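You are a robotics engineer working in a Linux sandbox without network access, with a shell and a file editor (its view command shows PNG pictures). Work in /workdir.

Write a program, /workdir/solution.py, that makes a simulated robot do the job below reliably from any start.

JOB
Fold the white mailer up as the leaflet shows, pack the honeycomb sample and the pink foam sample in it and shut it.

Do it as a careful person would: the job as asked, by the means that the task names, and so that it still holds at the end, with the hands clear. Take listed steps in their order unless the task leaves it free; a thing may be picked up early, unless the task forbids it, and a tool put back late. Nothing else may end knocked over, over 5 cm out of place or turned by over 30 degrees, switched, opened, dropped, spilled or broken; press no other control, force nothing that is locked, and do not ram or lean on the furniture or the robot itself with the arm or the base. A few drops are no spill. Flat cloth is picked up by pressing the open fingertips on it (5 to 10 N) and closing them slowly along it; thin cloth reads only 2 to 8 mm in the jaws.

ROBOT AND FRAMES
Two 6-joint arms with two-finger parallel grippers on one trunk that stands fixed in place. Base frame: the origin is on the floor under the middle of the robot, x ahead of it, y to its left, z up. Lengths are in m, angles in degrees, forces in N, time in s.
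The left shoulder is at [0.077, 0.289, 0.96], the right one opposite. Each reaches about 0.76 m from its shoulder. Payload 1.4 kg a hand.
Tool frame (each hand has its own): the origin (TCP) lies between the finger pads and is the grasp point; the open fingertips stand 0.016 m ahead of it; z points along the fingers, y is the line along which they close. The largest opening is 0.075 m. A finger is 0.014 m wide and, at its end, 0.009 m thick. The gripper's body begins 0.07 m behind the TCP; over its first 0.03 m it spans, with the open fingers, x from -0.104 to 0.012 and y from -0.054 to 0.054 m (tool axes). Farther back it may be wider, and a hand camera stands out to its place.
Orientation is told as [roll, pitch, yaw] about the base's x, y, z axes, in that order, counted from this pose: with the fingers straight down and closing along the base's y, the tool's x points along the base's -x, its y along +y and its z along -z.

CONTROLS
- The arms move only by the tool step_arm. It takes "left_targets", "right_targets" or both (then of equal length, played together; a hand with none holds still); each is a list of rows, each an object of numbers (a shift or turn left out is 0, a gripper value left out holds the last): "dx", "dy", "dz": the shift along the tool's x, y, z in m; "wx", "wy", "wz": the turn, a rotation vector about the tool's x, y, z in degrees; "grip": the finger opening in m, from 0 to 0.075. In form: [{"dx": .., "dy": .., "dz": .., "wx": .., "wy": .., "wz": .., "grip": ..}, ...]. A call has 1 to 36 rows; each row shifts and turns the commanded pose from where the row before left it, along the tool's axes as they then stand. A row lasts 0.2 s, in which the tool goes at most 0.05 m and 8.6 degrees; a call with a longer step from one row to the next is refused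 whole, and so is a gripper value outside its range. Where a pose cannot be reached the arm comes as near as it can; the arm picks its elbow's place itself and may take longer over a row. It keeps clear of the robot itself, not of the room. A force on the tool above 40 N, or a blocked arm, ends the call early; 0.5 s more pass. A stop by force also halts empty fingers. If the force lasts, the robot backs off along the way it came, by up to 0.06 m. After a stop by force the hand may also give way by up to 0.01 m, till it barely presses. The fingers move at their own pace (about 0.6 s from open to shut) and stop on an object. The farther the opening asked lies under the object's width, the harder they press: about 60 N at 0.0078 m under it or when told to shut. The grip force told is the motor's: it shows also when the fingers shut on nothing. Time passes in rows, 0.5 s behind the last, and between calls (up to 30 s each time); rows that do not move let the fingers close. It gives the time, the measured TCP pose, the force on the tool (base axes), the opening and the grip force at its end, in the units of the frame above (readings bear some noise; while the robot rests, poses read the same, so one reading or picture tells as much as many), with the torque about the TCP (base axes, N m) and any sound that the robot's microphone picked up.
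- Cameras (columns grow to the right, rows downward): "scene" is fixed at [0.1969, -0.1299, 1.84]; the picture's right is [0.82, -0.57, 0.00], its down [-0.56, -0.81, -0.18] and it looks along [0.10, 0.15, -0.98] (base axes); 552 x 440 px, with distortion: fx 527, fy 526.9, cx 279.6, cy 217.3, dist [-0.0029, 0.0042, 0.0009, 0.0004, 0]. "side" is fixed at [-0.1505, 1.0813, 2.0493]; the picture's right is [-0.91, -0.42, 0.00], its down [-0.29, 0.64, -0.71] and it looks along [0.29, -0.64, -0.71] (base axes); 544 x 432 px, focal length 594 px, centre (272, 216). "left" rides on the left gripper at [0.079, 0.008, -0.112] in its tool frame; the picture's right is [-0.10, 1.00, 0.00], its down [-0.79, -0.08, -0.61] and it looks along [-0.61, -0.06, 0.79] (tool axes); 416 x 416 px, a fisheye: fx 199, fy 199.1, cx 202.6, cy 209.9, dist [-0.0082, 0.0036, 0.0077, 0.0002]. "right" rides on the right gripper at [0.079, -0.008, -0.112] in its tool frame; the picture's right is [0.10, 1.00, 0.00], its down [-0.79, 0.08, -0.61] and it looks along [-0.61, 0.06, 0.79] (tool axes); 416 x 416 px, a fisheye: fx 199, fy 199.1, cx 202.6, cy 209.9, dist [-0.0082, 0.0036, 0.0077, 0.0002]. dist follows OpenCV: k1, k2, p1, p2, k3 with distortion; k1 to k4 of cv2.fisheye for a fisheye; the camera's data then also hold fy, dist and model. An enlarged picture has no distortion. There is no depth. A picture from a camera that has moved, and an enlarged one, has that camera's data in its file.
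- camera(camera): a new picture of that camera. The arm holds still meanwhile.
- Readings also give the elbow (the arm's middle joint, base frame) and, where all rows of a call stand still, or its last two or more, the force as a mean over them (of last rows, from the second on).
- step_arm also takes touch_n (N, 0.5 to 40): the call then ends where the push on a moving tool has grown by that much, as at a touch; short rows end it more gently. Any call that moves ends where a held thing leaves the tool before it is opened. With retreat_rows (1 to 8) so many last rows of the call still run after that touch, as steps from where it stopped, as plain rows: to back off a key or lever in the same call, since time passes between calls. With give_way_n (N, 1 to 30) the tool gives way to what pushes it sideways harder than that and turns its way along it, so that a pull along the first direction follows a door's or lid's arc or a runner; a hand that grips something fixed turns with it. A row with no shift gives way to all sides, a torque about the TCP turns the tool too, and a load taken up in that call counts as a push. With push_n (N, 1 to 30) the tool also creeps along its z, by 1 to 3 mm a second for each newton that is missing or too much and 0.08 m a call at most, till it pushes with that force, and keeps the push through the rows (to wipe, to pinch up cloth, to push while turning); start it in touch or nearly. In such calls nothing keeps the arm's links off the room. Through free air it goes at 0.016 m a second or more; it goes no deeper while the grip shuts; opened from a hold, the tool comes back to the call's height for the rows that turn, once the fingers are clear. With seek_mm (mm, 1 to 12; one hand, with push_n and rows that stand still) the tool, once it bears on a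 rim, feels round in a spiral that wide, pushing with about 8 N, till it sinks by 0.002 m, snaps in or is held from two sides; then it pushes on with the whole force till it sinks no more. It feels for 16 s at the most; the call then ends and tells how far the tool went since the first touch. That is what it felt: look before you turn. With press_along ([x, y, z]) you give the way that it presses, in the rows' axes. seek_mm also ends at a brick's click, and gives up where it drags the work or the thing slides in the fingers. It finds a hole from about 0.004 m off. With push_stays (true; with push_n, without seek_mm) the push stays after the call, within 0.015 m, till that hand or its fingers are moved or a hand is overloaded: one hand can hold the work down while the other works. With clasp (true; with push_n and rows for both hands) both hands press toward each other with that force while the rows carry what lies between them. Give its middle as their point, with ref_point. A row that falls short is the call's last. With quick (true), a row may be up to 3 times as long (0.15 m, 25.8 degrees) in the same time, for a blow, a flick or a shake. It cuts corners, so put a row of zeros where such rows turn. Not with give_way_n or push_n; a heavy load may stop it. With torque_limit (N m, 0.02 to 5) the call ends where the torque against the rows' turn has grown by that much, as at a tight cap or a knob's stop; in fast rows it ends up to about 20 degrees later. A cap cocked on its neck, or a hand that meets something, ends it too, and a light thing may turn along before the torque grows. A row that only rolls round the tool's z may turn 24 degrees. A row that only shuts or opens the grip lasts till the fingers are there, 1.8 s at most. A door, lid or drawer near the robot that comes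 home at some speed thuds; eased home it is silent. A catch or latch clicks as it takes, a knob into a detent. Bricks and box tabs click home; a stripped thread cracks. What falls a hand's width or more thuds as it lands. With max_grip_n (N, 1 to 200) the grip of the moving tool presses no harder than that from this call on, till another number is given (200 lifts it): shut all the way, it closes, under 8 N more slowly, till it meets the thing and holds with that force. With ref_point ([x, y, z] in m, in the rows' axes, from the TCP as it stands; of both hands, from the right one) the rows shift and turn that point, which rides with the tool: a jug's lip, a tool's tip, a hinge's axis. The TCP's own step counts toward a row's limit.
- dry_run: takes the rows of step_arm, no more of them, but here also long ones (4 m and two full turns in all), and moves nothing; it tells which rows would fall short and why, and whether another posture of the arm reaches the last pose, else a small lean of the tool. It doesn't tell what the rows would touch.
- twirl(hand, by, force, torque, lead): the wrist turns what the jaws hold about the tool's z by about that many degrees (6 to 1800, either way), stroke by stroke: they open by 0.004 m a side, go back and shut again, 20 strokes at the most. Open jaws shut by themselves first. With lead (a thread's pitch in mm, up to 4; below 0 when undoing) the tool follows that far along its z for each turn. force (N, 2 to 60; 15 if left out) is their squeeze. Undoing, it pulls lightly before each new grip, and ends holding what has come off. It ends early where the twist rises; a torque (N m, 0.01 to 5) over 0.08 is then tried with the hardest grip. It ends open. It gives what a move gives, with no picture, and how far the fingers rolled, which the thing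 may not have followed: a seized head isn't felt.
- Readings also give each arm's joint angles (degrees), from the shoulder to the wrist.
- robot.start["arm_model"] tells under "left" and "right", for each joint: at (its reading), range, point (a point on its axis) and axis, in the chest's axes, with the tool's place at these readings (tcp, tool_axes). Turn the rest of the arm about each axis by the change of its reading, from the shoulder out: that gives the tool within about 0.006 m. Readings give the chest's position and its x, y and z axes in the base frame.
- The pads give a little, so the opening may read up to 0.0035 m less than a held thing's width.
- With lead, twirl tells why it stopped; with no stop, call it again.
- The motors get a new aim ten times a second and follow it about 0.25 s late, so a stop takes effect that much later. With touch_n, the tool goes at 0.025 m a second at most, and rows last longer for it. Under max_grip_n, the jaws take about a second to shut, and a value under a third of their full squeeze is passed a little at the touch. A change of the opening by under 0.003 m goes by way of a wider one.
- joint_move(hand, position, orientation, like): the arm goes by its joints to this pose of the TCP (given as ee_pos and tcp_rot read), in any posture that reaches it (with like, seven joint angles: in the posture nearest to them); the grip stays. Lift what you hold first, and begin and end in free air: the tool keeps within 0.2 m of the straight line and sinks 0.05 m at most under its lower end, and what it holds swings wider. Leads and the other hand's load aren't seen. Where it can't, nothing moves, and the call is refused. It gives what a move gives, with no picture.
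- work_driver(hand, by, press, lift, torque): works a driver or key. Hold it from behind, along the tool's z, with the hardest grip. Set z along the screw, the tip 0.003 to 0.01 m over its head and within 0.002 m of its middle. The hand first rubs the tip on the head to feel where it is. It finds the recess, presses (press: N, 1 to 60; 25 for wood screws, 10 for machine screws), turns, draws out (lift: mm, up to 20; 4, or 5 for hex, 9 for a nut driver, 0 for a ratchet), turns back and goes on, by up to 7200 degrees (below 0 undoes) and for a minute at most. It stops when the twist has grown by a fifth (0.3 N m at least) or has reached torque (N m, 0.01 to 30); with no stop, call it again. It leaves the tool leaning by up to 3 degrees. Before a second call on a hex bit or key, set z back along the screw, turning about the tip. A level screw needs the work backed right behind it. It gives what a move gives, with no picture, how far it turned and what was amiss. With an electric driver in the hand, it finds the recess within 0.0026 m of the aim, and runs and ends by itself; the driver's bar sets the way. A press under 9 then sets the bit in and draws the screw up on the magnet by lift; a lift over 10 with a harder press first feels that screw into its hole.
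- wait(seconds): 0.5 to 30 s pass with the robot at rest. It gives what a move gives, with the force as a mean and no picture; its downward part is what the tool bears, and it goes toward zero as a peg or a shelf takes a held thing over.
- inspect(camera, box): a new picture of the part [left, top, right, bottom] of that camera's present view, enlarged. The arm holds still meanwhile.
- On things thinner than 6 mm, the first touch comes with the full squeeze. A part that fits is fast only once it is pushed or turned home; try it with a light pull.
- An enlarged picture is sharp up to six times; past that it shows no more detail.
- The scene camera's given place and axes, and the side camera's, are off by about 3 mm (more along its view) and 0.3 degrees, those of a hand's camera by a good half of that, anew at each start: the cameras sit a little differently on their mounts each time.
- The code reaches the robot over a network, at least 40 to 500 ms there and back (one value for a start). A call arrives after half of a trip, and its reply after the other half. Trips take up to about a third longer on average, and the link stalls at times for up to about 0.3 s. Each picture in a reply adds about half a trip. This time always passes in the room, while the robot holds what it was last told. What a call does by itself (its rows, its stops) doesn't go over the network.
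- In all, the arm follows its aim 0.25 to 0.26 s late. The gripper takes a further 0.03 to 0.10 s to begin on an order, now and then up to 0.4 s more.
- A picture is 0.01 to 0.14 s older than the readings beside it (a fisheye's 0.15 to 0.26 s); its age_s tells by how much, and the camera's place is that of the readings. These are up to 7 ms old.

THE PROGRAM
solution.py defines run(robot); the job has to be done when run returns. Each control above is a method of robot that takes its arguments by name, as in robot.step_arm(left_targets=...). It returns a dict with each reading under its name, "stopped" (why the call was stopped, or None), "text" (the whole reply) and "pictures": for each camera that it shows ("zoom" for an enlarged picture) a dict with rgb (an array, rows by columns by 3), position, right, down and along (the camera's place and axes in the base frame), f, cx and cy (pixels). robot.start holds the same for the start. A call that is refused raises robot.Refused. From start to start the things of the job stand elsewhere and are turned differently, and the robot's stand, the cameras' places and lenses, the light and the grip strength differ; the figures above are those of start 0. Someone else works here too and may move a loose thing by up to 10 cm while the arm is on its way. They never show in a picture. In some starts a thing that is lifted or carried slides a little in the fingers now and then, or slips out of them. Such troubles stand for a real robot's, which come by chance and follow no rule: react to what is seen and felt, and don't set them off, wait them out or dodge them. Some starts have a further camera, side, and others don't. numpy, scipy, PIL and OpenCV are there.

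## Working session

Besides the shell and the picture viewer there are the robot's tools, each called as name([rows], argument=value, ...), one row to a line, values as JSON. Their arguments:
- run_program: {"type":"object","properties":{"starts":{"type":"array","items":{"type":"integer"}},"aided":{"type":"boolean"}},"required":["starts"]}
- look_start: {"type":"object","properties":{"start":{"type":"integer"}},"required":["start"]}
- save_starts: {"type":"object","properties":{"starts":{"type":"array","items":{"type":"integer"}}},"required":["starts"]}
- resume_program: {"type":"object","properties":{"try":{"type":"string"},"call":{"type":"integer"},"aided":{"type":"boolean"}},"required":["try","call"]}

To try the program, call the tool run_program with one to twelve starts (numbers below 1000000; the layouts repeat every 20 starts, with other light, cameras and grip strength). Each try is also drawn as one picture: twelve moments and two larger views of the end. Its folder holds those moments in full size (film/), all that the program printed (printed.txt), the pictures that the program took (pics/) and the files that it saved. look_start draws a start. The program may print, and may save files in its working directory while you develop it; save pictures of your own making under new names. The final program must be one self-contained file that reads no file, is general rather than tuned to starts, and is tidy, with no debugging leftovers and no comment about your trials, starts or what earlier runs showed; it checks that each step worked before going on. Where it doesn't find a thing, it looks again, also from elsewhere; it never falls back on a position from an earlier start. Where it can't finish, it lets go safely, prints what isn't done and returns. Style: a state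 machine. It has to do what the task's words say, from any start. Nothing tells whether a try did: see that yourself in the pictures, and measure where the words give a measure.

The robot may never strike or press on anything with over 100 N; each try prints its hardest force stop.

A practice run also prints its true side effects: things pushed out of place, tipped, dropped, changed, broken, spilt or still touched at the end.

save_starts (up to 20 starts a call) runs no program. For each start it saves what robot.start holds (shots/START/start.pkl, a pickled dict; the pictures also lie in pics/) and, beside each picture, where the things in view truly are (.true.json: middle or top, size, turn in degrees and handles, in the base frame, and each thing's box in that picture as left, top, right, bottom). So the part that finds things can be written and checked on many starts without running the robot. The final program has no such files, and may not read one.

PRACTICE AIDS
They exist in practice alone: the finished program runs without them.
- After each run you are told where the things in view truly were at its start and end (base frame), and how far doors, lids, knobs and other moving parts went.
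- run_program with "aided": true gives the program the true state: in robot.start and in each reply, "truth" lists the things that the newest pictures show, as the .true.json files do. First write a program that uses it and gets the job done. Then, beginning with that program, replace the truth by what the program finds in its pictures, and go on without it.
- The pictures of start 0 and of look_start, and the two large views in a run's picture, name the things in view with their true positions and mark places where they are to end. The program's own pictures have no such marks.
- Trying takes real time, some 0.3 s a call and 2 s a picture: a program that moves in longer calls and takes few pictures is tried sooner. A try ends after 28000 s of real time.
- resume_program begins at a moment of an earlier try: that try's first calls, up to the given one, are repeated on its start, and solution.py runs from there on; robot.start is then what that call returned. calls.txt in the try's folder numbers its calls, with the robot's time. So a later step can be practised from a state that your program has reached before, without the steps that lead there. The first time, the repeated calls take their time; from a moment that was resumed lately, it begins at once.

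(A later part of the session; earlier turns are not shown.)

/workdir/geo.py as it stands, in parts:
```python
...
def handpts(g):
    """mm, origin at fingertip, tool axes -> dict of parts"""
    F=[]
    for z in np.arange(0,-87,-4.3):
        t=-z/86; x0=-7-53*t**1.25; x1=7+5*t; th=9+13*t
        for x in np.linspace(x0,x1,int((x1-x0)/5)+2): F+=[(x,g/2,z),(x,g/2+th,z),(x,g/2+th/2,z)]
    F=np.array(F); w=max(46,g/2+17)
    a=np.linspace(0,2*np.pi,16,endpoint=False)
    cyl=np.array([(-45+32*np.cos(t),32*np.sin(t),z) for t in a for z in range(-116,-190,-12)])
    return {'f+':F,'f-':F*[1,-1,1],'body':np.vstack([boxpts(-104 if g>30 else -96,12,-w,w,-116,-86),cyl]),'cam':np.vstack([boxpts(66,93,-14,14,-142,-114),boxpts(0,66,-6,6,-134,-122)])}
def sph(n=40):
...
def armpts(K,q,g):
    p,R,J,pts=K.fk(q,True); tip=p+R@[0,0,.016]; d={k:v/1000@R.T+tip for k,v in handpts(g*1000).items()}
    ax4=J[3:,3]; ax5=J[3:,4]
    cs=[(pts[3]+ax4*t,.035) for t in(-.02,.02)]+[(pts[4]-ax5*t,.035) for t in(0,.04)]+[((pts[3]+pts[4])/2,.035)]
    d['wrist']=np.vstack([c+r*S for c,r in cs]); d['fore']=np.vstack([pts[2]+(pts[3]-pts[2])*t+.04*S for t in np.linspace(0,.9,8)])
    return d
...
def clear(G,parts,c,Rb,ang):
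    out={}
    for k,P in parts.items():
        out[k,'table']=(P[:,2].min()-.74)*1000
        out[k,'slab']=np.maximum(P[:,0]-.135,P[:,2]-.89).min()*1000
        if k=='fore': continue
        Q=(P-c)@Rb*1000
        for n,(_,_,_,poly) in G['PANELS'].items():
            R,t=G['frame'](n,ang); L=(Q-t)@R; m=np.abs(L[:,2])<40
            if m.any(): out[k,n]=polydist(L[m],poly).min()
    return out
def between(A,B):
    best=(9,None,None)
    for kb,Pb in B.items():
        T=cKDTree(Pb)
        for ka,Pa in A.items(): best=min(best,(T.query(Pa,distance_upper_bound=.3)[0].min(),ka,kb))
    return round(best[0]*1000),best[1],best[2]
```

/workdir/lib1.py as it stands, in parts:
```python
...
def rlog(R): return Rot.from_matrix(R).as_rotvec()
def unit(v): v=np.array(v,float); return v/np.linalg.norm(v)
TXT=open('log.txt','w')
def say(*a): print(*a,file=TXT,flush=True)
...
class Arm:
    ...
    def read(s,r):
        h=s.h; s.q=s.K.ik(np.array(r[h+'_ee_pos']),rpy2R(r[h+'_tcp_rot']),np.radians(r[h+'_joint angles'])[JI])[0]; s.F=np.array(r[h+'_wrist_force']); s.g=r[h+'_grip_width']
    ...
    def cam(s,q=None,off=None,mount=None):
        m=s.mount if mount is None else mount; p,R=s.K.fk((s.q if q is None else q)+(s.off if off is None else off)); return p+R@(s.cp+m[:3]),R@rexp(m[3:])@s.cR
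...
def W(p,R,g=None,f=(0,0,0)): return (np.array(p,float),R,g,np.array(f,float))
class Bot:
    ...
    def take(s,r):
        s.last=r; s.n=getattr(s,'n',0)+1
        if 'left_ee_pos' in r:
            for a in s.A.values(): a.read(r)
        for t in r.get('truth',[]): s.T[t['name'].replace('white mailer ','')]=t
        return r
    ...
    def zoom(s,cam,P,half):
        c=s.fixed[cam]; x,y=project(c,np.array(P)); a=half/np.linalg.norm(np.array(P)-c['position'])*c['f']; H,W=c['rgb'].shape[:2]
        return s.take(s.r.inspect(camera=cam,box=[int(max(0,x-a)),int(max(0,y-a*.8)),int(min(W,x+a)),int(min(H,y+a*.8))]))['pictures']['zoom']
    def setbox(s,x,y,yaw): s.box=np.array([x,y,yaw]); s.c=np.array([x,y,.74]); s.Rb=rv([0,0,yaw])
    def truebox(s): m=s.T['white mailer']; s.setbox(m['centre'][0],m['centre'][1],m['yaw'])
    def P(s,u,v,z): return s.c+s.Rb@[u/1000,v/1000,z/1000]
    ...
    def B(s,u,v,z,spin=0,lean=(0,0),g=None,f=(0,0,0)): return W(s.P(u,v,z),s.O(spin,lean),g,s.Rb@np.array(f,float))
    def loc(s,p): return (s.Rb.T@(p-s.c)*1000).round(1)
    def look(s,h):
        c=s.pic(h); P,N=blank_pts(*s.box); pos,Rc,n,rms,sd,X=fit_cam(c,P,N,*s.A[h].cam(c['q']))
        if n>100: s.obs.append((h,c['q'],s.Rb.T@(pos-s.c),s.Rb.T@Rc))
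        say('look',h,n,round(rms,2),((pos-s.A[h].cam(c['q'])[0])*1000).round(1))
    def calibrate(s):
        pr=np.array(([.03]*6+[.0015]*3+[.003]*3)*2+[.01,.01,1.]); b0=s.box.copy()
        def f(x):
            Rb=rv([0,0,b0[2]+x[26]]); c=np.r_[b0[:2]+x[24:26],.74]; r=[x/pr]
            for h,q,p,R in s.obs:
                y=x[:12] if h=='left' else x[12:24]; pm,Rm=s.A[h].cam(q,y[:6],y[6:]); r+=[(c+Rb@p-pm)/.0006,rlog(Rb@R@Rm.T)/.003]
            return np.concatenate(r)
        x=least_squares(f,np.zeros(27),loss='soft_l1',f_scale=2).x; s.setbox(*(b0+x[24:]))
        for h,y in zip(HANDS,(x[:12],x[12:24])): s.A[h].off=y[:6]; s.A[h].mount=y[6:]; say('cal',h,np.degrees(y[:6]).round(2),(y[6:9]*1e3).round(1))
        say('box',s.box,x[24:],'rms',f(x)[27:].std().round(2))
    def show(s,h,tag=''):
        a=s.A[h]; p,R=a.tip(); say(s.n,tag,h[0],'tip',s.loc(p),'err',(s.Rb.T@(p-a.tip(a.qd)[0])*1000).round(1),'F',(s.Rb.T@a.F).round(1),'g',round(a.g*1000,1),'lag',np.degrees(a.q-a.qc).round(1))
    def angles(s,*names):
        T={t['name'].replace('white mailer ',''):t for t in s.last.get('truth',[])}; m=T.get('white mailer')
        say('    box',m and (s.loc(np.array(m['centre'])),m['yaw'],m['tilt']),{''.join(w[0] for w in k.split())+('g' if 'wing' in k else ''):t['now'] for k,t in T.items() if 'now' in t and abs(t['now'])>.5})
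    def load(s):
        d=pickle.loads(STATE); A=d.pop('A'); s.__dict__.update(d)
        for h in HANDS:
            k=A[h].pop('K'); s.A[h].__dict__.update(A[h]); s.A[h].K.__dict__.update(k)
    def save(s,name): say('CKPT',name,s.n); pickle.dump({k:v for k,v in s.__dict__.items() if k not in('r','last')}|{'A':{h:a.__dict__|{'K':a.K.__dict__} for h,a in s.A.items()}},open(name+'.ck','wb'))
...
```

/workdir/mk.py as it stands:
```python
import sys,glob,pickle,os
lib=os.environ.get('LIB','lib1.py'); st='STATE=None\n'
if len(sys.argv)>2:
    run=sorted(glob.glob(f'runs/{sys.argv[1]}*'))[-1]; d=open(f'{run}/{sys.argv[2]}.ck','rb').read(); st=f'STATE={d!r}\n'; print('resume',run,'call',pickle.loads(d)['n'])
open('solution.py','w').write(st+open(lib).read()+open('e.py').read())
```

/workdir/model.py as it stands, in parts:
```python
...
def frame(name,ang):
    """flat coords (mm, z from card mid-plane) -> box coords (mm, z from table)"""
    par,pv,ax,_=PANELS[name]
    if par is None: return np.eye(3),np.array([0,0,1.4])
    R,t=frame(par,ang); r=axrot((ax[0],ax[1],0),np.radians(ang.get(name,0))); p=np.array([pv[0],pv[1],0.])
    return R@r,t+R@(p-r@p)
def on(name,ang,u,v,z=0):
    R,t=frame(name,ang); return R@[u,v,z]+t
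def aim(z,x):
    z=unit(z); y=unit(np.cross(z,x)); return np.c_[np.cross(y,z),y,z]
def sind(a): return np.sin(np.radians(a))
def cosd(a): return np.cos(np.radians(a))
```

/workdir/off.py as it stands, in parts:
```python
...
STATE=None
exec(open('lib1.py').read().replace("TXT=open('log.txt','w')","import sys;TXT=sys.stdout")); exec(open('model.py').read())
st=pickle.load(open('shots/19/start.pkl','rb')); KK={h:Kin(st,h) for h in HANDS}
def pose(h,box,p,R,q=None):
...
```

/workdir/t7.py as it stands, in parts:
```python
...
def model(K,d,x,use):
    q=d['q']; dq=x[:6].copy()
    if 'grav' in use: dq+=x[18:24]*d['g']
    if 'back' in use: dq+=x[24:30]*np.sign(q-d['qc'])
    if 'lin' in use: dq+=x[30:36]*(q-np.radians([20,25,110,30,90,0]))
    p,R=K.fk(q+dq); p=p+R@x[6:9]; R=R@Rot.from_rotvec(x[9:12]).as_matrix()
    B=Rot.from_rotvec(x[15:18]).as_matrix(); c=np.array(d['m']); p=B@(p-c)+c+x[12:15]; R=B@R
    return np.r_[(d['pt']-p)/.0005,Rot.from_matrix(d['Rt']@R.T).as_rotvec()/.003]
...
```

```bash
cd /workdir && python3 - <<'E'
s=open('lib1.py').read()
s=s.replace("    def loc(s,p)","    def X(s,p,R,g=None,f=(0,0,0)): return W(s.P(*p),s.Rb@R,g,s.Rb@np.array(f,float))\n    def wait(s,t):\n        while t>0: s.take(s.r.wait(seconds=min(t,30))); t-=30\n    def loc(s,p)")
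s=s.replace("''.join(w[0] for w in k.split())+('g' if 'wing' in k else '')","short(k)")
s+='''def short(k):
    w=k.split(); sd={'left':'L','right':'R'}.get(w[0],'')
    if sd: w=w[1:]
    return (w[0][0]+'ear' if w[-1]=='ear' else w[-1] if w[-1] in('top','wing') else w[0])+sd
'''
open('lib2.py','w').write(s+open('model.py').read())
E
sed -i "s/'lib1.py'/'lib2.py'/" mk.py
cat > dry.py <<'E'
"""offline run of e.py: kinematics + clearances only.  usage: dry.py [RUN ckpt] ; b.ang = planned panel angles"""
import sys,glob,pickle,os,geo,numpy as np
STATE=None
if len(sys.argv)>2: STATE=open(sorted(glob.glob(f'runs/{sys.argv[1]}*'))[-1]+f'/{sys.argv[2]}.ck','rb').read()
exec(open(os.environ.get('LIB','lib2.py')).read().replace("TXT=open('log.txt','w')","TXT=sys.stdout")); exec(open('e.py').read())
class R_:
    start=pickle.load(open('shots/19/start.pkl','rb'))
_go=Bot.go; Bot.send=lambda s,*a,**k:None
for n in('settle','pic','zoom','show','angles','save','wait','look'): setattr(Bot,n,lambda s,*a,**k:None)
def go(s,left=None,right=None,**kw):
    ways={h:x for h,x in(('left',left),('right',right)) if x}; n=max(map(len,ways.values())); worst={}; bt=(999,); qs={h:[] for h in ways}
    for i in range(n):
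        _go(s,**{h:[x[min(i,len(x)-1)]] for h,x in ways.items()},**kw); parts={}
        for h in HANDS:
            a=s.A[h]; w=ways[h][min(i,len(ways[h])-1)] if h in ways else None
            if w and w[2] is not None: a.g=w[2]
            parts[h]=geo.armpts(a.K,a.qd+a.off,a.g); a.q=a.qd.copy()
            if h in ways: qs[h].append(np.degrees(a.qd))
            A=s.ang[min(i,len(s.ang)-1)] if isinstance(getattr(s,'ang',{}),list) else getattr(s,'ang',{})
            for (k,p),d in geo.clear(globals(),parts[h],s.c,s.Rb,A).items():
                k='f' if k in('f+','f-') else k
                if d<(3 if k=='f' else 12): key=f'{h[0]}.{k}/{p}'; worst[key]=min(worst.get(key,(99,)),(round(d),i))
        bt=min(bt,geo.between(parts['left'],parts['right'])+(i,))
    print(sys._getframe(1).f_lineno,{h[0]:' '.join(f'{a:.0f}..{b:.0f}' for a,b in zip(np.min(q,0)[2:],np.max(q,0)[2:])) for h,q in qs.items()},' '.join(f'{k}={d}@{i}' for k,(d,i) in worst.items()),bt if bt[0]<60 else '')
Bot.go=go
run(R_())
E
cat > e.py <<'E'
def run(robot):
    b=Bot(robot); B=b.B; X=b.X
    H=lambda z,f=0:B(20,28,z,0,(-38,0),0,(0,0,-f))
    V=aim([0,0,-1],[-1,0,0]); u=-45
    b.go(right=[B(100,0,120,0,(-30,0),0),H(30)],left=[X((-150,-60,150),V,0),X((u,-130,40),V,0)],v=.04,w=8)
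    b.go(right=[H(9),H(6,14)],left=[X((u,-128,10),V),X((u,-126,0),V)],v=.008); b.show('right'); b.show('left'); b.angles()
    def at(th,extra=0):
        r=np.interp(th,[0,50,90],[53,53,46]); A={'front':th}; n=frame('front',A)[0][:,2]
        return X(on('front',A,u,-51.5-r,-1.4)-[0,6.5,0],V,0,n*((.004*min(th,.44*th+6.7))/r*1000+extra))
    b.go(left=[at(0)],v=.005); b.show('left','pre')
    for a0,a1 in((0,30),(30,60),(60,100),(100,140)):
        T=range(a0+5,a1+1,5); b.ang=[{'front':t} for t in T]; b.go(left=[at(t) for t in T]); b.show('left',a1); b.angles()
    b.ang={'front':140}; b.go(left=[at(140,8)]); b.show('left'); b.angles(); b.zoom('side',b.P(0,0,30),.25); b.wait(40); b.angles()
    T=range(130,69,-10); b.ang=[{'front':t} for t in T]; b.go(left=[X(on('front',{'front':t},u,-97,-1.4)-[0,6.5,0],V) for t in T]); b.angles()
    b.ang={'front':84}; b.go(left=[X((u,-85,90),V)]); b.angles(); b.save('front')
    b.go(left=[X((u,-35,90),V),X((u,-35,45),V)])
    back=lambda t,f=0:X(on('front',{'front':t},u,-97,1.4)+[0,6.5,0],V,0,(0,0,-f))
    for low in(68,55,40,20,0):
        b.go(left=[back(t) for t in np.arange(90,low-1,-5)]+[back(low,3*(low==0))]); b.angles(); b.wait(5)
        b.go(left=[back(t) for t in np.arange(low+10,101,10)]); b.angles(); say('')
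    b.go(left=[back(t) for t in np.arange(90,0,-10)]+[back(0,3)]); b.wait(30); b.go(left=[back(t) for t in np.arange(10,101,10)]); b.angles()
E
python3 dry.py 007 cal
```

```text
5 {'l': '131..145 28..59 90..90 -69..-34', 'r': '101..109 3..25 63..67 43..49'} l.body/slab=-1@1 (34, 'body', 'cam', 1)
6 {'l': '147..147 16..19 90..90 -35..-35', 'r': '101..101 -1..-1 63..63 49..49'} l.body/slab=1@0 r.f/base=0@1 l.f/table=0@1 r.f/table=0@1 (32, 'body', 'cam', 1)
10 {'l': '145..145 17..17 90..90 -38..-38'} l.f/table=0@0 l.f/front=0@0 r.f/table=0@0 r.f/base=0@0 (28, 'body', 'cam', 0)
12 {'l': '143..145 18..25 90..90 -39..-38'} l.f/front=-1@2 r.f/table=0@0 r.f/base=0@0 (28, 'body', 'cam', 0)
12 {'l': '138..142 26..31 90..90 -43..-40'} l.f/front=-1@0 r.f/table=0@0 r.f/base=0@0 (31, 'body', 'cam', 0)
12 {'l': '132..137 31..33 90..90 -48..-44'} l.f/front=-1@0 r.f/table=0@0 r.f/base=0@0 (23, 'body', 'body', 7)
12 {'l': '128..131 31..33 90..90 -51..-48'} l.f/front=-1@0 r.f/table=0@0 r.f/base=0@0 (3, 'body', 'body', 7)
13 {'l': '128..128 31..31 90..90 -51..-51'} l.f/front=-1@0 r.f/table=0@0 r.f/base=0@0 (3, 'body', 'body', 0)
14 {'l': '129..137 31..32 90..90 -51..-44'} l.f/front=-1@0 r.f/table=0@0 r.f/base=0@0 (5, 'body', 'body', 0)
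15 {'l': '133..133 43..43 90..90 -43..-43'} r.f/table=0@0 r.f/base=0@0 
16 {'l': '125..129 33..44 90..90 -50..-50'} r.f/table=0@0 r.f/base=0@0 (8, 'body', 'body', 1)
19 {'l': '131..134 31..33 90..90 -49..-47'} l.f/front=-1@1 r.f/table=0@0 r.f/base=0@0 (16, 'body', 'body', 0)
20 {'l': '129..132 32..33 90..90 -50..-48'} l.f/front=0@0 r.f/table=0@0 r.f/base=0@0 (11, 'body', 'body', 2)

19 {'l': '131..136 30..33 90..90 -49..-45'} l.f/front=-1@1 r.f/table=0@0 r.f/base=0@0 (16, 'body', 'body', 0)
20 {'l': '130..135 31..33 90..90 -49..-46'} l.f/front=-1@0 r.f/table=0@0 r.f/base=0@0 (13, 'body', 'body', 3)

19 {'l': '131..138 27..33 90..90 -49..-44'} l.f/front=-1@1 r.f/table=0@0 r.f/base=0@0 (16, 'body', 'body', 0)
20 {'l': '129..137 29..33 90..90 -50..-45'} l.f/front=-1@1 r.f/table=0@0 r.f/base=0@0 (9, 'body', 'body', 5)

19 {'l': '131..140 23..33 90..90 -49..-42'} l.f/front=-1@1 r.f/table=0@0 r.f/base=0@0 (16, 'body', 'body', 0)
20 {'l': '129..139 25..33 90..90 -50..-43'} r.f/table=0@0 r.f/base=0@0 l.f/front=-1@3 (9, 'body', 'body', 7)

19 {'l': '131..142 19..33 90..90 -49..-42'} l.f/front=-1@1 r.f/table=0@0 r.f/base=0@0 l.f/table=3@18 (16, 'body', 'body', 0)
20 {'l': '129..141 21..33 90..90 -50..-42'} r.f/table=0@0 r.f/base=0@0 l.f/front=-1@5 (9, 'body', 'body', 9)

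21 {'l': '131..142 19..33 90..90 -49..-42'} l.f/front=-1@1 r.f/table=0@0 r.f/base=0@0 l.f/table=3@9 (16, 'body', 'body', 0)
21 {'l': '129..141 21..33 90..90 -50..-42'} r.f/table=0@0 r.f/base=0@0 l.f/front=-1@5 (9, 'body', 'body', 9)
```

```bash
cd /workdir && python3 - <<'E'
s=open('e.py').read()
s=s.replace("H=lambda z,f=0:B(20,28,z","H=lambda z,f=0:B(45,25,z").replace("u=-45","u=-62")
s=s.replace("    b.go(right=[B(100,0,120","""    D=lambda v,z,f=(0,0,0),sp=0:B(0,v,z,sp,(0,0),.075,f)
    b.go(left=[D(40,100),D(40,20)],v=.04,w=8); b.go(left=[D(40,5),D(40,2,(0,0,-8))],v=.008); b.show('left'); b.angles()
    for v in(50,60,70,80): b.go(left=[D(v,2,(0,0,-8))],v=.005); b.show('left','drag'); b.angles()
    for sp in(10,0): b.go(left=[D(80,2,(0,0,-8),sp)],w=2); b.show('left','spin'); b.angles()
    b.go(left=[D(80,10),D(80,60),B(-120,0,140,0,(0,0),0)]); b.angles(); b.ang={}
    if 'white mailer' in b.T and 'time' in b.last and b.last['time']>0:
        b.truebox(); b.setbox(b.box[0]-.008,b.box[1]-.004,b.box[2]); b.look('left'); h,q,p,R=b.obs[-1]; pm,Rm=b.A[h].cam(q); Rb=Rm@R.T; c=pm-Rb@p; say(c,b.box); b.setbox(c[0],c[1],np.degrees(np.arctan2(Rb[1,0],Rb[0,0]))); say(b.box)
    else: b.setbox(b.box[0]+.04,*b.box[1:])
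    b.save('moved')
    b.go(right=[B(100,0,120""")
open('e.py','w').write(s)
E
python3 dry.py 007 cal | head -22; python3 mk.py 007 cal
```

```text
6 {'l': '96..103 39..54 90..90 29..29'}  
6 {'l': '103..103 35..36 90..90 29..29'} l.f/base=-1@1 l.f/table=2@1 
7 {'l': '100..100 37..37 90..90 28..28'} l.f/table=2@0 l.f/base=-1@0 l.f/back=-1@0 
7 {'l': '98..98 38..38 90..90 28..28'} l.f/table=2@0 l.f/base=0@0 l.f/back=-1@0 
7 {'l': '95..95 39..39 90..90 27..27'} l.f/table=2@0 l.f/back=-1@0 
7 {'l': '91..91 41..41 90..90 26..26'} l.f/table=2@0 l.f/back=-1@0 
8 {'l': '93..93 40..40 90..90 36..36'} l.f/table=2@0 l.f/back=-1@0 
8 {'l': '91..91 41..41 90..90 26..26'} l.f/table=2@0 l.f/back=-1@0 
9 {'l': '88..112 42..56 90..90 12..26'}  
14 {'l': '124..142 29..58 90..90 -72..-45', 'r': '96..99 8..30 60..66 39..43'}  
15 {'l': '144..144 17..20 90..90 -46..-45', 'r': '96..96 4..5 60..60 43..43'} r.f/base=0@1 l.f/table=0@1 r.f/table=0@1 
19 {'l': '141..141 18..18 90..90 -48..-48'} l.f/table=0@0 l.f/front=0@0 r.f/table=0@0 r.f/base=0@0 
21 {'l': '139..141 19..26 90..90 -49..-48'} l.f/front=-1@2 r.f/table=0@0 r.f/base=0@0 
21 {'l': '134..138 27..32 90..90 -52..-49'} l.f/front=-1@0 r.f/table=0@0 r.f/base=0@0 
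21 {'l': '127..133 32..34 90..90 -56..-52'} l.f/front=-1@0 r.f/table=0@0 r.f/base=0@0 (45, 'body', 'body', 7)
21 {'l': '122..126 33..34 90..90 -58..-56'} l.f/front=-1@0 r.f/table=0@0 r.f/base=0@0 (32, 'body', 'body', 7)
22 {'l': '122..122 33..33 90..90 -58..-58'} l.f/front=-1@0 r.f/table=0@0 r.f/base=0@0 (32, 'body', 'body', 0)
23 {'l': '123..132 32..34 90..90 -58..-53'} l.f/front=-1@0 r.f/table=0@0 r.f/base=0@0 (35, 'body', 'body', 0)
24 {'l': '129..129 43..43 90..90 -52..-52'} r.f/table=0@0 r.f/base=0@0 
25 {'l': '119..123 35..45 90..90 -57..-57'} r.f/table=0@0 r.f/base=0@0 (40, 'body', 'body', 1)
28 {'l': '125..129 33..35 90..90 -57..-55'} l.f/front=-1@1 r.f/table=0@0 r.f/base=0@0 (42, 'body', 'body', 0)
29 {'l': '124..127 34..35 90..90 -57..-56'} l.f/front=0@0 r.f/table=0@0 r.f/base=0@0 (41, 'body', 'body', 2)
resume runs/007_start19 call 25Traceback (most recent call last):
  File "/workdir/dry.py", line 26, in <module>
    run(R_())
    ~~~^^^^^^
  File "<string>", line 29, in run
  File "<string>", line 13, in say
BrokenPipeError: [Errno 32] Broken pipe
Exception ignored on flushing sys.stdout:
BrokenPipeError: [Errno 32] Broken pipe
```

resume_program(try="runs/007_start19", call=25, aided=true)

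```text
start 19: the program crashed; ended at 70 s after 11 calls; force stops 0; side effects: none; picture: runs/011_start19/film.png
truly, at the start (base frame, m): white mailer middle [0.319, 0.122, 0.741], turned -91.0 degrees; honeycomb sample middle [0.42, -0.144, 0.749], turned 72.0 degrees; white mailer inside top [0.323, 0.122, 0.743], turned -91.0 degrees; pink foam sample middle [0.605, -0.082, 0.748], turned 38.0 degrees; white mailer front wall middle [0.238, 0.123, 0.741], turned to -0.0 degrees (shut 90.0, open 0.0); white mailer back wall middle [0.4, 0.121, 0.741], turned to -0.0 degrees (shut 90.0, open 0.0); white mailer left outer wall middle [0.32, 0.25, 0.741], turned to -0.0 degrees (shut 90.0, open 0.0); white mailer left front ear middle [0.241, 0.24, 0.741], turned to -0.0 degrees (shut 90.0, open 0.0); white mailer right outer wall middle [0.318, -0.006, 0.741], turned to -0.0 degrees (shut 90.0, open 0.0); white mailer left back ear middle [0.4, 0.238, 0.741], turned to 0.0 degrees (shut 90.0, open 0.0); white mailer right front ear middle [0.238, 0.005, 0.741], turned to -0.0 degrees (shut 90.0, open 0.0); white mailer left wall top middle [0.321, 0.283, 0.741], turned to -0.0 degrees (shut 90.0, open 0.0); white mailer right back ear middle [0.397, 0.004, 0.741], turned to 0.0 degrees (shut 90.0, open 0.0); white mailer right wall top middle [0.317, -0.039, 0.741], turned to -0.0 degrees (shut 90.0, open 0.0); white mailer lid middle [0.48, 0.12, 0.741], turned to -0.0 degrees (shut 90.0, open 0.0); white mailer left inner wall middle [0.321, 0.315, 0.741], turned to -0.0 degrees (shut 90.0, open 0.0)
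truly, at the end (base frame, m): white mailer middle [0.332, 0.121, 0.742], turned -88.0 degrees; honeycomb sample middle [0.42, -0.144, 0.749], turned 72.0 degrees; white mailer inside top [0.336, 0.121, 0.743], turned -88.0 degrees; pink foam sample middle [0.605, -0.082, 0.748], turned 38.0 degrees; white mailer right outer wall middle [0.335, -0.007, 0.742], turned to 0.0 degrees (shut 90.0, open 0.0); white mailer left front ear middle [0.249, 0.236, 0.742], turned to 0.0 degrees (shut 90.0, open 0.0); white mailer back wall middle [0.413, 0.123, 0.741], turned to 0.0 degrees (shut 90.0, open 0.0); white mailer right back ear middle [0.415, 0.005, 0.742], turned to 0.1 degrees (shut 90.0, open 0.0); white mailer front wall middle [0.251, 0.118, 0.742], turned to -0.0 degrees (shut 90.0, open 0.0); white mailer right wall top middle [0.336, -0.04, 0.742], turned to 0.0 degrees (shut 90.0, open 0.0); white mailer right front ear middle [0.255, 0.001, 0.742], turned to 0.0 degrees (shut 90.0, open 0.0); white mailer right inner wall middle [0.337, -0.072, 0.742], turned to -0.0 degrees (shut 90.0, open 0.0); white mailer left outer wall middle [0.328, 0.249, 0.742], turned to 0.0 degrees (shut 90.0, open 0.0); white mailer right lid wing middle [0.495, 0.016, 0.742], turned to 0.0 degrees (shut 90.0, open 0.0); white mailer lid middle [0.492, 0.125, 0.742], turned to -0.0 degrees (shut 90.0, open 0.0); white mailer left wall top middle [0.328, 0.281, 0.742], turned to -0.0 degrees (shut 90.0, open 0.0)
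truly, parts that move: white mailer front wall turns from 90 (shut) to 0 (open) degrees: -0 at the start, -0 to -0 on the way, -0 at the end; white mailer back wall turns from 90 (shut) to 0 (open) degrees: -0 at the start, -0 to -0 on the way, 0 at the end; white mailer left outer wall turns from 90 (shut) to 0 (open) degrees: -0 at the start, -0 to 0.2 on the way, 0 at the end; white mailer left front ear turns from 90 (shut) to 0 (open) degrees: -0 at the start, -0 to -0 on the way, 0 at the end; white mailer right outer wall turns from 90 (shut) to 0 (open) degrees: -0 at the start, -0 to 0.1 on the way, 0 at the end; white mailer left back ear turns from 90 (shut) to 0 (open) degrees: 0 at the start, 0 to 0.1 on the way, 0.1 at the end; white mailer right front ear turns from 90 (shut) to 0 (open) degrees: -0 at the start, -0 to -0 on the way, 0 at the end; white mailer left wall top turns from 90 (shut) to 0 (open) degrees: -0 at the start, -0 to -0 on the way, -0 at the end
Traceback (most recent call last):
  File "solution.py", line 286, in run
    b.go(right=[B(100,0,120,0,(-30,0),0),H(30)],left=[X((-150,-60,150),V,0),X((u,-130,40),V,0)],v=.04,w=8)
    ~~~~^^^^^^^^^^^^^^^^^^^^^^^^^^^^^^^^^^^^^^^^^^^^^^^^^^^^^^^^^^^^^^^^^^^^^^^^^^^^^^^^^^^^^^^^^^^^^^^^^^
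  File "solution.py", line 177, in go
    s.send(poses,hold,**kw)
    ~~~~~~^^^^^^^^^^^^^^^^^
  File "solution.py", line 163, in send
    if r['stopped'] or 'out of reach' in r['text']: raise RuntimeError('stopped')
                                                    ^^^^^^^^^^^^^^^^^^^^^^^^^^^^^
RuntimeError: stopped
```

```bash
cd /workdir && cat runs/011*/log.txt
```

```text
27  l tip [-1.2 36.5  2.4] err [-1.2 -3.5  0.4] F [-0.6  0.2 10.8] g 74.8 lag [-0.  -3.2 -1.2  2.6 -1.3 -0.4]
    box (array([-3.9,  7.9,  1. ]), -91.0, 0) {}
28 drag l tip [-2.3 37.6  2.5] err [ -2.3 -12.4   0.5] F [-0.8 -5.2  9.5] g 74.9 lag [ 0.5 -3.   0.3  2.8 -2.6  0. ]
    box (array([-3.9,  7.9,  1. ]), -91.0, 0) {}
29 drag l tip [-2.3 38.3  2.9] err [ -2.3 -21.7   0.9] F [-0.6 -5.7 10. ] g 74.9 lag [ 0.8 -3.   0.6  4.1 -3.3 -0.1]
    box (array([-3.9,  7.9,  1. ]), -91.0, 0) {}
30 drag l tip [-2.5 39.   3. ] err [ -2.5 -31.    1. ] F [-1.3 -6.   9.5] g 74.9 lag [ 1.1 -3.1  1.1  5.1 -3.9 -0.3]
    box (array([-3.9,  7.9,  1. ]), -91.0, 0) {}
31 drag l tip [-3.5 45.1  3.2] err [ -3.5 -34.9   1.2] F [-0.4 -7.5  9. ] g 74.9 lag [ 1.  -2.8  0.8  6.2 -4.2 -0.7]
    box (array([-4. , 11.9,  1. ]), -90.0, 0) {}
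32 spin l tip [-2.1 44.9  4.2] err [ -2.1 -35.1   2.2] F [ 1.5 -2.2  8.4] g 74.8 lag [ 1.  -0.7 -0.8  7.7 -4.8 -1.9]
    box (array([-3.1, 15.9,  1. ]), -89.0, 0) {}
33 spin l tip [-2.5 49.6  3. ] err [ -2.5 -30.4   1. ] F [-1.7 -5.2  8.8] g 74.9 lag [-0.  -2.8  0.6  5.7 -4.2  0.7]
    box (array([-3.1, 16.9,  1. ]), -89.0, 0) {}
    box (array([-3.2, 20.9,  2. ]), -88.0, 0) {}
look left 167 0.16 [-3.5 -3.4  0.2]
[0.3232 0.1186 0.7393] [  0.324   0.117 -88.   ]
[  0.3232   0.1186 -89.4616]
CKPT moved 35
   ! 36 ["left hand out of reach, approached as far as the arm can: row 16 (row 16: the arm would meet the robot's body; short by 0.012 m and 0.0 degrees)"] None
```

```bash
cd /workdir && python3 - <<'E'
s=open('e.py').read()
a=s.index("    b.go(left=[D(40,100)"); z=s.index("    if 'white mailer' in b.T")
s=s[:a]+"""    b.go(left=[D(40,100),D(40,20)],v=.04,w=8); b.go(left=[D(40,5),D(40,2,(0,0,-3))],v=.008); b.show('left'); b.angles()
    for v in(50,60,70,80): b.go(left=[D(v,2,(0,3,-3))],v=.005); b.show('left','drag'); b.angles()
    b.go(left=[D(80,2,(0,0,-3)),D(80,10),D(80,60),B(-120,0,140,0,(0,0),0)]); b.angles(); b.ang={}
"""+s[z:]
s=s.replace("b.truebox(); b.setbox(b.box[0]-.008,b.box[1]-.004,b.box[2]); b.look('left'); h,q,p,R=b.obs[-1]; pm,Rm=b.A[h].cam(q); Rb=Rm@R.T; c=pm-Rb@p; say(c,b.box); b.setbox(c[0],c[1],np.degrees(np.arctan2(Rb[1,0],Rb[0,0]))); say(b.box)","b.truebox(); b.setbox(b.box[0]-.008,b.box[1]-.004,b.box[2]-1); b.relook('left')")
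open('e.py','w').write(s)
s=open('lib2.py').read()
s=s.replace("    def calibrate(s):","""    def relook(s,h):
        s.look(h); h,q,p,R=s.obs[-1]; pm,Rm=s.A[h].cam(q); Rb=Rm@R.T; c=pm-Rb@p; s.setbox(c[0],c[1],np.degrees(np.arctan2(Rb[1,0],Rb[0,0]))); say('box now',s.box,c[2])
    def calibrate(s):""")
open('lib2.py','w').write(s)
s=open('geo.py').read().replace("P[:,0]-.135,P[:,2]-.89","P[:,0]-.155,P[:,2]-.91"); open('geo.py','w').write(s)
E
python3 mk.py 011 moved; cat runs/011*/calls.txt | tail -14
```

```text
resume runs/011_start19 call 35
23 42.9 s step_arm
24 43.0 s camera
25 46.3 s step_arm
26 49.6 s step_arm
27 51.6 s step_arm
28 53.0 s step_arm
29 54.4 s step_arm
30 55.8 s step_arm
31 57.2 s step_arm
32 59.2 s step_arm
33 61.3 s step_arm
34 65.3 s step_arm
35 65.4 s camera
36 69.5 s step_arm
```

```bash
cd /workdir && sed -i 's/for v in(50,60,70,80): b.go/for v in(50,60,75,95): b.go/; s/D(80,2,(0,0,-3)),D(80,10),D(80,60)/D(95,2,(0,0,-3)),D(95,10),D(95,60)/' e.py && python3 mk.py 007 cal
```

```text
resume runs/007_start19 call 25
```

resume_program(try="runs/007_start19", call=25, aided=true)

```text
start 19: the program crashed; ended at 65 s after 9 calls; force stops 0; side effects: none; picture: runs/012_start19/film.png
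truly, at the start (base frame, m): white mailer middle [0.319, 0.122, 0.741], turned -91.0 degrees; honeycomb sample middle [0.42, -0.144, 0.749], turned 72.0 degrees; white mailer inside top [0.323, 0.122, 0.743], turned -91.0 degrees; pink foam sample middle [0.605, -0.082, 0.748], turned 38.0 degrees; white mailer front wall middle [0.238, 0.123, 0.741], turned to -0.0 degrees (shut 90.0, open 0.0); white mailer back wall middle [0.4, 0.121, 0.741], turned to -0.0 degrees (shut 90.0, open 0.0); white mailer left outer wall middle [0.32, 0.25, 0.741], turned to -0.0 degrees (shut 90.0, open 0.0); white mailer left front ear middle [0.241, 0.24, 0.741], turned to -0.0 degrees (shut 90.0, open 0.0); white mailer right outer wall middle [0.318, -0.006, 0.741], turned to -0.0 degrees (shut 90.0, open 0.0); white mailer left back ear middle [0.4, 0.238, 0.741], turned to 0.0 degrees (shut 90.0, open 0.0); white mailer right front ear middle [0.238, 0.005, 0.741], turned to -0.0 degrees (shut 90.0, open 0.0); white mailer left wall top middle [0.321, 0.283, 0.741], turned to -0.0 degrees (shut 90.0, open 0.0); white mailer right back ear middle [0.397, 0.004, 0.741], turned to 0.0 degrees (shut 90.0, open 0.0); white mailer right wall top middle [0.317, -0.039, 0.741], turned to -0.0 degrees (shut 90.0, open 0.0); white mailer lid middle [0.48, 0.12, 0.741], turned to -0.0 degrees (shut 90.0, open 0.0); white mailer left inner wall middle [0.321, 0.315, 0.741], turned to -0.0 degrees (shut 90.0, open 0.0)
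truly, at the end (base frame, m): white mailer middle [0.349, 0.12, 0.742], turned -90.0 degrees; honeycomb sample middle [0.42, -0.144, 0.749], turned 72.0 degrees; white mailer inside top [0.353, 0.12, 0.743], turned -90.0 degrees; pink foam sample middle [0.605, -0.082, 0.748], turned 38.0 degrees; white mailer right outer wall middle [0.349, -0.008, 0.742], turned to 0.0 degrees (shut 90.0, open 0.0); white mailer left front ear middle [0.269, 0.237, 0.742], turned to 0.0 degrees (shut 90.0, open 0.0); white mailer right back ear middle [0.429, 0.002, 0.742], turned to 0.0 degrees (shut 90.0, open 0.0); white mailer back wall middle [0.43, 0.12, 0.741], turned to 0.0 degrees (shut 90.0, open 0.0); white mailer front wall middle [0.268, 0.12, 0.742], turned to -0.0 degrees (shut 90.0, open 0.0); white mailer right wall top middle [0.349, -0.041, 0.742], turned to -0.0 degrees (shut 90.0, open 0.0); white mailer right front ear middle [0.269, 0.002, 0.742], turned to 0.0 degrees (shut 90.0, open 0.0); white mailer right inner wall middle [0.349, -0.073, 0.742], turned to -0.0 degrees (shut 90.0, open 0.0); white mailer left outer wall middle [0.349, 0.248, 0.742], turned to 0.0 degrees (shut 90.0, open 0.0); white mailer right lid wing middle [0.51, 0.012, 0.742], turned to 0.0 degrees (shut 90.0, open 0.0); white mailer lid middle [0.509, 0.12, 0.742], turned to 0.0 degrees (shut 90.0, open 0.0); white mailer left wall top middle [0.349, 0.281, 0.742], turned to 0.0 degrees (shut 90.0, open 0.0)
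truly, parts that move: white mailer front wall turns from 90 (shut) to 0 (open) degrees: -0 at the start, -0 to -0 on the way, -0 at the end; white mailer back wall turns from 90 (shut) to 0 (open) degrees: -0 at the start, -0 to -0 on the way, 0 at the end; white mailer left outer wall turns from 90 (shut) to 0 (open) degrees: -0 at the start, -0 to 0.1 on the way, 0 at the end; white mailer left front ear turns from 90 (shut) to 0 (open) degrees: -0 at the start, -0 to -0 on the way, 0 at the end; white mailer right outer wall turns from 90 (shut) to 0 (open) degrees: -0 at the start, -0 to -0 on the way, 0 at the end; white mailer left back ear turns from 90 (shut) to 0 (open) degrees: 0 at the start, 0 to 0.1 on the way, 0.1 at the end; white mailer right front ear turns from 90 (shut) to 0 (open) degrees: -0 at the start, -0 to -0 on the way, 0 at the end; white mailer left wall top turns from 90 (shut) to 0 (open) degrees: -0 at the start, -0 to -0 on the way, 0 at the end
Traceback (most recent call last):
  File "solution.py", line 287, in run
    b.go(right=[B(100,0,120,0,(-30,0),0),H(30)],left=[X((-150,-60,150),V,0),X((u,-130,40),V,0)],v=.04,w=8)
    ~~~~^^^^^^^^^^^^^^^^^^^^^^^^^^^^^^^^^^^^^^^^^^^^^^^^^^^^^^^^^^^^^^^^^^^^^^^^^^^^^^^^^^^^^^^^^^^^^^^^^^
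  File "solution.py", line 177, in go
    s.send(poses,hold,**kw)
    ~~~~~~^^^^^^^^^^^^^^^^^
  File "solution.py", line 163, in send
    if r['stopped'] or 'out of reach' in r['text']: raise RuntimeError('stopped')
                                                    ^^^^^^^^^^^^^^^^^^^^^^^^^^^^^
RuntimeError: stopped
```

```bash
cd /workdir && cat runs/012*/log.txt | cut -c1-150
```

```text
27  l tip [-0.7 36.2  3.1] err [-0.7 -3.8  1.1] F [-1.  -1.5  5.8] g 74.9 lag [ 0.  -2.1 -0.6  1.7 -0.8 -0.5]
    box (array([-3.9,  7.9,  1. ]), -91.0, 0) {}
28 drag l tip [-0.2 61.6  3.5] err [-0.2 11.6  1.5] F [-0.4 -4.4  3.3] g 75.0 lag [ 0.3 -1.4  0.4  2.8 -1.6  0. ]
    box (array([-2.1, 16.9,  1. ]), -90.0, 0) {}
29 drag l tip [ 0.8 74.7  3.3] err [ 0.8 14.7  1.3] F [-0.9 -5.4  3.6] g 75.0 lag [ 0.5 -1.5  0.5  2.  -1.2  0.3]
    box (array([-1.3, 23. ,  2. ]), -89.0, 0) {}
30 drag l tip [ 0.7 90.7  3.6] err [ 0.7 15.7  1.6] F [-1.3 -4.4  4. ] g 75.0 lag [ 0.4 -1.7  0.6  1.7 -1.   0.5]
    box (array([-1.5, 29. ,  1. ]), -90.0, 0) {}
31 drag l tip [  0.7 111.8   3.8] err [ 0.7 16.8  1.8] F [-1.7 -4.6  2.7] g 75.0 lag [ 0.5 -1.8  0.6  1.5 -0.9  0.6]
    box (array([-2.7, 37.9,  2. ]), -90.0, 0) {}
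    box (array([-2.7, 37.9,  2. ]), -90.0, 0) {}
look left 172 0.18 [-0.2 -1.3  0.2]
box now [  0.3399   0.1171 -90.9528] 0.7394166295529065
CKPT moved 33
   ! 34 ["left hand out of reach, approached as far as the arm can: row 16 (row 16: the arm would meet the robot's body; short by 0.004 m and 0.0 degr
```

```bash
cd /workdir && cp e.py e_front.py && cat > e.py <<'E'
def run(robot):
    b=Bot(robot); b.setbox(0,0,-90); a=b.A['left']; out=[]
    def probe(tag,p0,p1,R):
        R=b.Rb@R; p,Ra=a.cmd; p0=np.array(p0)-R@TIP; p1=np.array(p1)-R@TIP
        mid=np.array([.35,.3,.95])
        row=lambda d,w:dict(zip(('dx','dy','dz','wx','wy','wz'),map(float,np.r_[d,w])))
        rows=[row(Ra.T@(mid-p),np.degrees(rlog(Ra.T@R))),row(R.T@(p0-mid),[0,0,0]),row(R.T@(p1-p0),[0,0,0])]
        r=robot.dry_run(left_targets=rows); say(tag,p0.round(3),p1.round(3),r['text'].replace('\n',' | ')[:330]); out.append((p0,p1,R,r['text']))
    for nm,R in(('camL',aim([0,0,-1],[-1,0,0])),('camR',aim([0,0,-1],[1,0,0])),('def',aim([0,0,-1],[0,-1,0])),('lean35',aim([0,sind(35),-cosd(35)],[0,-1,0])),('lean70',aim([0,sind(70),-cosd(70)],[0,-1,0]))):
        for y in(.18,):
            for z in(.74,.78,.82,.9): probe(nm,(.42,y,z),(.1,y,z),R)
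    pickle.dump(out,open('probe.pk','wb'))
E
python3 mk.py 007 cal
```

```text
resume runs/007_start19 call 25
```

resume_program(try="runs/007_start19", call=25)

```text
start 19: the program ran to its end; ended at 48 s after 20 calls; force stops 0; side effects: none; picture: runs/013_start19/film.png
truly, at the start (base frame, m): white mailer middle [0.319, 0.122, 0.741], turned -91.0 degrees; honeycomb sample middle [0.42, -0.144, 0.749], turned 72.0 degrees; white mailer inside top [0.323, 0.122, 0.743], turned -91.0 degrees; pink foam sample middle [0.605, -0.082, 0.748], turned 38.0 degrees; white mailer front wall middle [0.238, 0.123, 0.741], turned to -0.0 degrees (shut 90.0, open 0.0); white mailer back wall middle [0.4, 0.121, 0.741], turned to -0.0 degrees (shut 90.0, open 0.0); white mailer left outer wall middle [0.32, 0.25, 0.741], turned to -0.0 degrees (shut 90.0, open 0.0); white mailer left front ear middle [0.241, 0.24, 0.741], turned to -0.0 degrees (shut 90.0, open 0.0); white mailer right outer wall middle [0.318, -0.006, 0.741], turned to -0.0 degrees (shut 90.0, open 0.0); white mailer left back ear middle [0.4, 0.238, 0.741], turned to 0.0 degrees (shut 90.0, open 0.0); white mailer right front ear middle [0.238, 0.005, 0.741], turned to -0.0 degrees (shut 90.0, open 0.0); white mailer left wall top middle [0.321, 0.283, 0.741], turned to -0.0 degrees (shut 90.0, open 0.0); white mailer right back ear middle [0.397, 0.004, 0.741], turned to 0.0 degrees (shut 90.0, open 0.0); white mailer right wall top middle [0.317, -0.039, 0.741], turned to -0.0 degrees (shut 90.0, open 0.0); white mailer lid middle [0.48, 0.12, 0.741], turned to -0.0 degrees (shut 90.0, open 0.0); white mailer left inner wall middle [0.321, 0.315, 0.741], turned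 to -0.0 degrees (shut 90.0, open 0.0)
truly, at the end (base frame, m): white mailer middle [0.319, 0.122, 0.741], turned -91.0 degrees; honeycomb sample middle [0.42, -0.144, 0.749], turned 72.0 degrees; white mailer inside top [0.323, 0.122, 0.743], turned -91.0 degrees; pink foam sample middle [0.605, -0.082, 0.748], turned 38.0 degrees; white mailer left inner wall middle [0.321, 0.315, 0.741], turned to -0.0 degrees (shut 90.0, open 0.0); white mailer left wall top middle [0.321, 0.283, 0.741], turned to -0.0 degrees (shut 90.0, open 0.0); white mailer left outer wall middle [0.32, 0.25, 0.741], turned to -0.0 degrees (shut 90.0, open 0.0); white mailer left front ear middle [0.241, 0.24, 0.741], turned to -0.0 degrees (shut 90.0, open 0.0); white mailer left back ear middle [0.4, 0.238, 0.741], turned to 0.0 degrees (shut 90.0, open 0.0); white mailer right inner wall middle [0.317, -0.071, 0.741], turned to -0.0 degrees (shut 90.0, open 0.0); white mailer right wall top middle [0.317, -0.039, 0.741], turned to -0.0 degrees (shut 90.0, open 0.0); white mailer left lid wing middle [0.481, 0.229, 0.741], turned to 0.0 degrees (shut 90.0, open 0.0); white mailer right outer wall middle [0.318, -0.006, 0.741], turned to -0.0 degrees (shut 90.0, open 0.0); white mailer right front ear middle [0.238, 0.005, 0.741], turned to -0.0 degrees (shut 90.0, open 0.0); white mailer right back ear middle [0.397, 0.004, 0.741], turned to 0.0 degrees (shut 90.0, open 0.0); white mailer front wall middle [0.238, 0.123, 0.741], turned to -0.0 degrees (shut 90.0, open 0.0)
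truly, parts that move: white mailer front wall turns from 90 (shut) to 0 (open) degrees: -0 at the start, -0 to -0 on the way, -0 at the end; white mailer back wall turns from 90 (shut) to 0 (open) degrees: -0 at the start, -0 to -0 on the way, -0 at the end; white mailer left outer wall turns from 90 (shut) to 0 (open) degrees: -0 at the start, -0 to -0 on the way, -0 at the end; white mailer left front ear turns from 90 (shut) to 0 (open) degrees: -0 at the start, -0 to -0 on the way, -0 at the end; white mailer right outer wall turns from 90 (shut) to 0 (open) degrees: -0 at the start, -0 to -0 on the way, -0 at the end; white mailer left back ear turns from 90 (shut) to 0 (open) degrees: 0 at the start, 0 to 0 on the way, 0 at the end; white mailer right front ear turns from 90 (shut) to 0 (open) degrees: -0 at the start, -0 to -0 on the way, -0 at the end; white mailer left wall top turns from 90 (shut) to 0 (open) degrees: -0 at the start, -0 to -0 on the way, -0 at the end
```

```bash
cd /workdir && cat runs/013*/log.txt | cut -c1-330
```

```text
camL [0.42  0.18  0.756] [0.1   0.18  0.756] left hand would fall short: row 3 (row 3: the arm would meet the robot's body; short by 0.118 m and 0.0 degrees; no clear posture reaches the last pose from here)
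camL [0.42  0.18  0.796] [0.1   0.18  0.796] left hand would fall short: row 3 (row 3: the arm would meet the robot's body; short by 0.089 m and 0.0 degrees; no clear posture reaches the last pose from here)
camL [0.42  0.18  0.836] [0.1   0.18  0.836] left hand would fall short: row 3 (row 3: the arm would meet the robot's body; short by 0.081 m and 0.0 degrees; no clear posture reaches the last pose from here)
camL [0.42  0.18  0.916] [0.1   0.18  0.916] every row is in reach
camR [0.42  0.18  0.756] [0.1   0.18  0.756] left hand would fall short: row 3 (row 3: the arm would meet the robot's body; short by 0.117 m and 0.0 degrees; no clear posture reaches the last pose from here)
camR [0.42  0.18  0.796] [0.1   0.18  0.796] left hand would fall short: row 3 (row 3: joint 6 at its end (1 is at the shoulder); short by 0.102 m and 0.0 degrees; no clear posture reaches the last pose from here)
camR [0.42  0.18  0.836] [0.1   0.18  0.836] left hand would fall short: row 3 (row 3: joint 6 at its end (1 is at the shoulder); short by 0.102 m and 0.0 degrees; no clear posture reaches the last pose from here)
camR [0.42  0.18  0.916] [0.1   0.18  0.916] left hand would fall short: row 3 (row 3: joint 6 at its end (1 is at the shoulder); short by 0.104 m and 0.0 degrees; no clear posture reaches the last pose from here)
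def [0.42  0.18  0.756] [0.1   0.18  0.756] left hand would fall short: row 3 (row 3: the arm would meet the robot's body; short by 0.081 m and 0.0 degrees; no clear posture reaches the last pose from here)
def [0.42  0.18  0.796] [0.1   0.18  0.796] left hand would fall short: row 3 (row 3: the arm would meet the robot's body; short by 0.072 m and 0.0 degrees; no clear posture reaches the last pose from here)
def [0.42  0.18  0.836] [0.1   0.18  0.836] left hand would fall short: row 3 (row 3: the arm would meet the robot's body; short by 0.073 m and 0.0 degrees; no clear posture reaches the last pose from here)
def [0.42  0.18  0.916] [0.1   0.18  0.916] every row is in reach
lean35 [0.411 0.18  0.753] [0.091 0.18  0.753] left hand would fall short: row 3 (row 3: the arm would meet the robot's body; short by 0.229 m and 0.0 degrees; no clear posture reaches the last pose from here)
lean35 [0.411 0.18  0.793] [0.091 0.18  0.793] left hand would fall short: row 3 (row 3: the arm would meet the robot's body; short by 0.229 m and 0.0 degrees; no clear posture reaches the last pose from here)
lean35 [0.411 0.18  0.833] [0.091 0.18  0.833] left hand would fall short: row 3 (row 3: the arm would meet the robot's body; short by 0.144 m and 0.0 degrees; no clear posture reaches the last pose from here)
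lean35 [0.411 0.18  0.913] [0.091 0.18  0.913] every row is in reach
lean70 [0.405 0.18  0.745] [0.085 0.18  0.745] left hand would fall short: row 2, 3 (row 2: joint 4 at its end (1 is at the shoulder); short by 0.061 m and 0.0 degrees; no clear posture reaches the last pose from here)
lean70 [0.405 0.18  0.785] [0.085 0.18  0.785] left hand would fall short: row 3 (row 3: joint 4 at its end (1 is at the shoulder); short by 0.295 m and 0.0 degrees; no clear posture reaches the last pose from here)
lean70 [0.405 0.18  0.825] [0.085 0.18  0.825] left hand would fall short: row 3 (row 3: joint 3 at its end (1 is at the shoulder); short by 0.236 m and 0.0 degrees; no clear posture reaches the last pose from here)
lean70 [0.405 0.18  0.905] [0.085 0.18  0.905] left hand would fall short: row 3 (row 3: the arm would meet the robot's body; short by 0.231 m and 0.0 degrees; no clear posture reaches the last pose from here; it does with the tool turned by [0.0, 30.0, 0.0] degrees about the base axes)
```

```bash
cd /workdir
sed -i 's/P\[:,0\]-.155,P\[:,2\]-.91/P[:,0]-.169,P[:,2]-.845/; s/boxpts(66,93,-14,14,-142,-114)/np.array([79,0,-128])+22*sph()/' geo.py && python3 - <<'E'
s=open('e_front.py').read()
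a=s.index("    D=lambda"); z=s.index("    b.go(right=[B(100,0,120")
s=s[:a]+s[z:]
s=s.replace("V=aim([0,0,-1],[-1,0,0])","V=aim([0,-.2,-1],[-1,0,0]); V0=aim([0,0,-1],[-1,0,0])").replace("-[0,6.5,0],V,0,n*","-[0,6.5,0],V if th<30 else V0,0,n*").replace("-[0,6.5,0],V) for","-[0,6.5,0],V0) for").replace("b.ang={'front':84};","V=V0; b.ang={'front':84};")
open('e.py','w').write(s)
E
python3 dry.py 012 moved | head -8; python3 mk.py 012 moved
```

```text
5 {'l': '117..135 38..68 83..87 -73..-48', 'r': '98..102 7..29 60..66 39..43'}  
6 {'l': '137..137 28..30 83..83 -49..-49', 'r': '98..98 3..4 60..60 43..43'} r.f/base=0@1 l.f/table=-2@1 r.f/table=0@1 
10 {'l': '134..134 29..29 84..84 -51..-51'} l.f/table=-2@0 l.f/front=0@0 r.f/table=0@0 r.f/base=0@0 
12 {'l': '132..140 25..35 84..90 -52..-46'} l.f/table=3@0 l.f/front=-1@3 r.f/table=0@0 r.f/base=0@0 
12 {'l': '136..140 27..31 90..90 -49..-47'} l.f/front=-1@0 r.f/table=0@0 r.f/base=0@0 
12 {'l': '129..135 32..33 90..90 -54..-50'} l.f/front=-1@0 r.f/table=0@0 r.f/base=0@0 (45, 'body', 'body', 7)
12 {'l': '124..128 32..33 90..90 -56..-54'} l.f/front=-1@0 r.f/table=0@0 r.f/base=0@0 (32, 'body', 'body', 7)
13 {'l': '124..124 32..32 90..90 -56..-56'} l.f/front=-1@0 r.f/table=0@0 r.f/base=0@0 (32, 'body', 'body', 0)
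resume runs/012_start19 call 33Traceback (most recent call last):
  File "/workdir/dry.py", line 26, in <module>
    run(R_())
    ~~~^^^^^^
  File "<string>", line 20, in run
  File "<string>", line 13, in say
BrokenPipeError: [Errno 32] Broken pipe
Exception ignored on flushing sys.stdout:
BrokenPipeError: [Errno 32] Broken pipe
```

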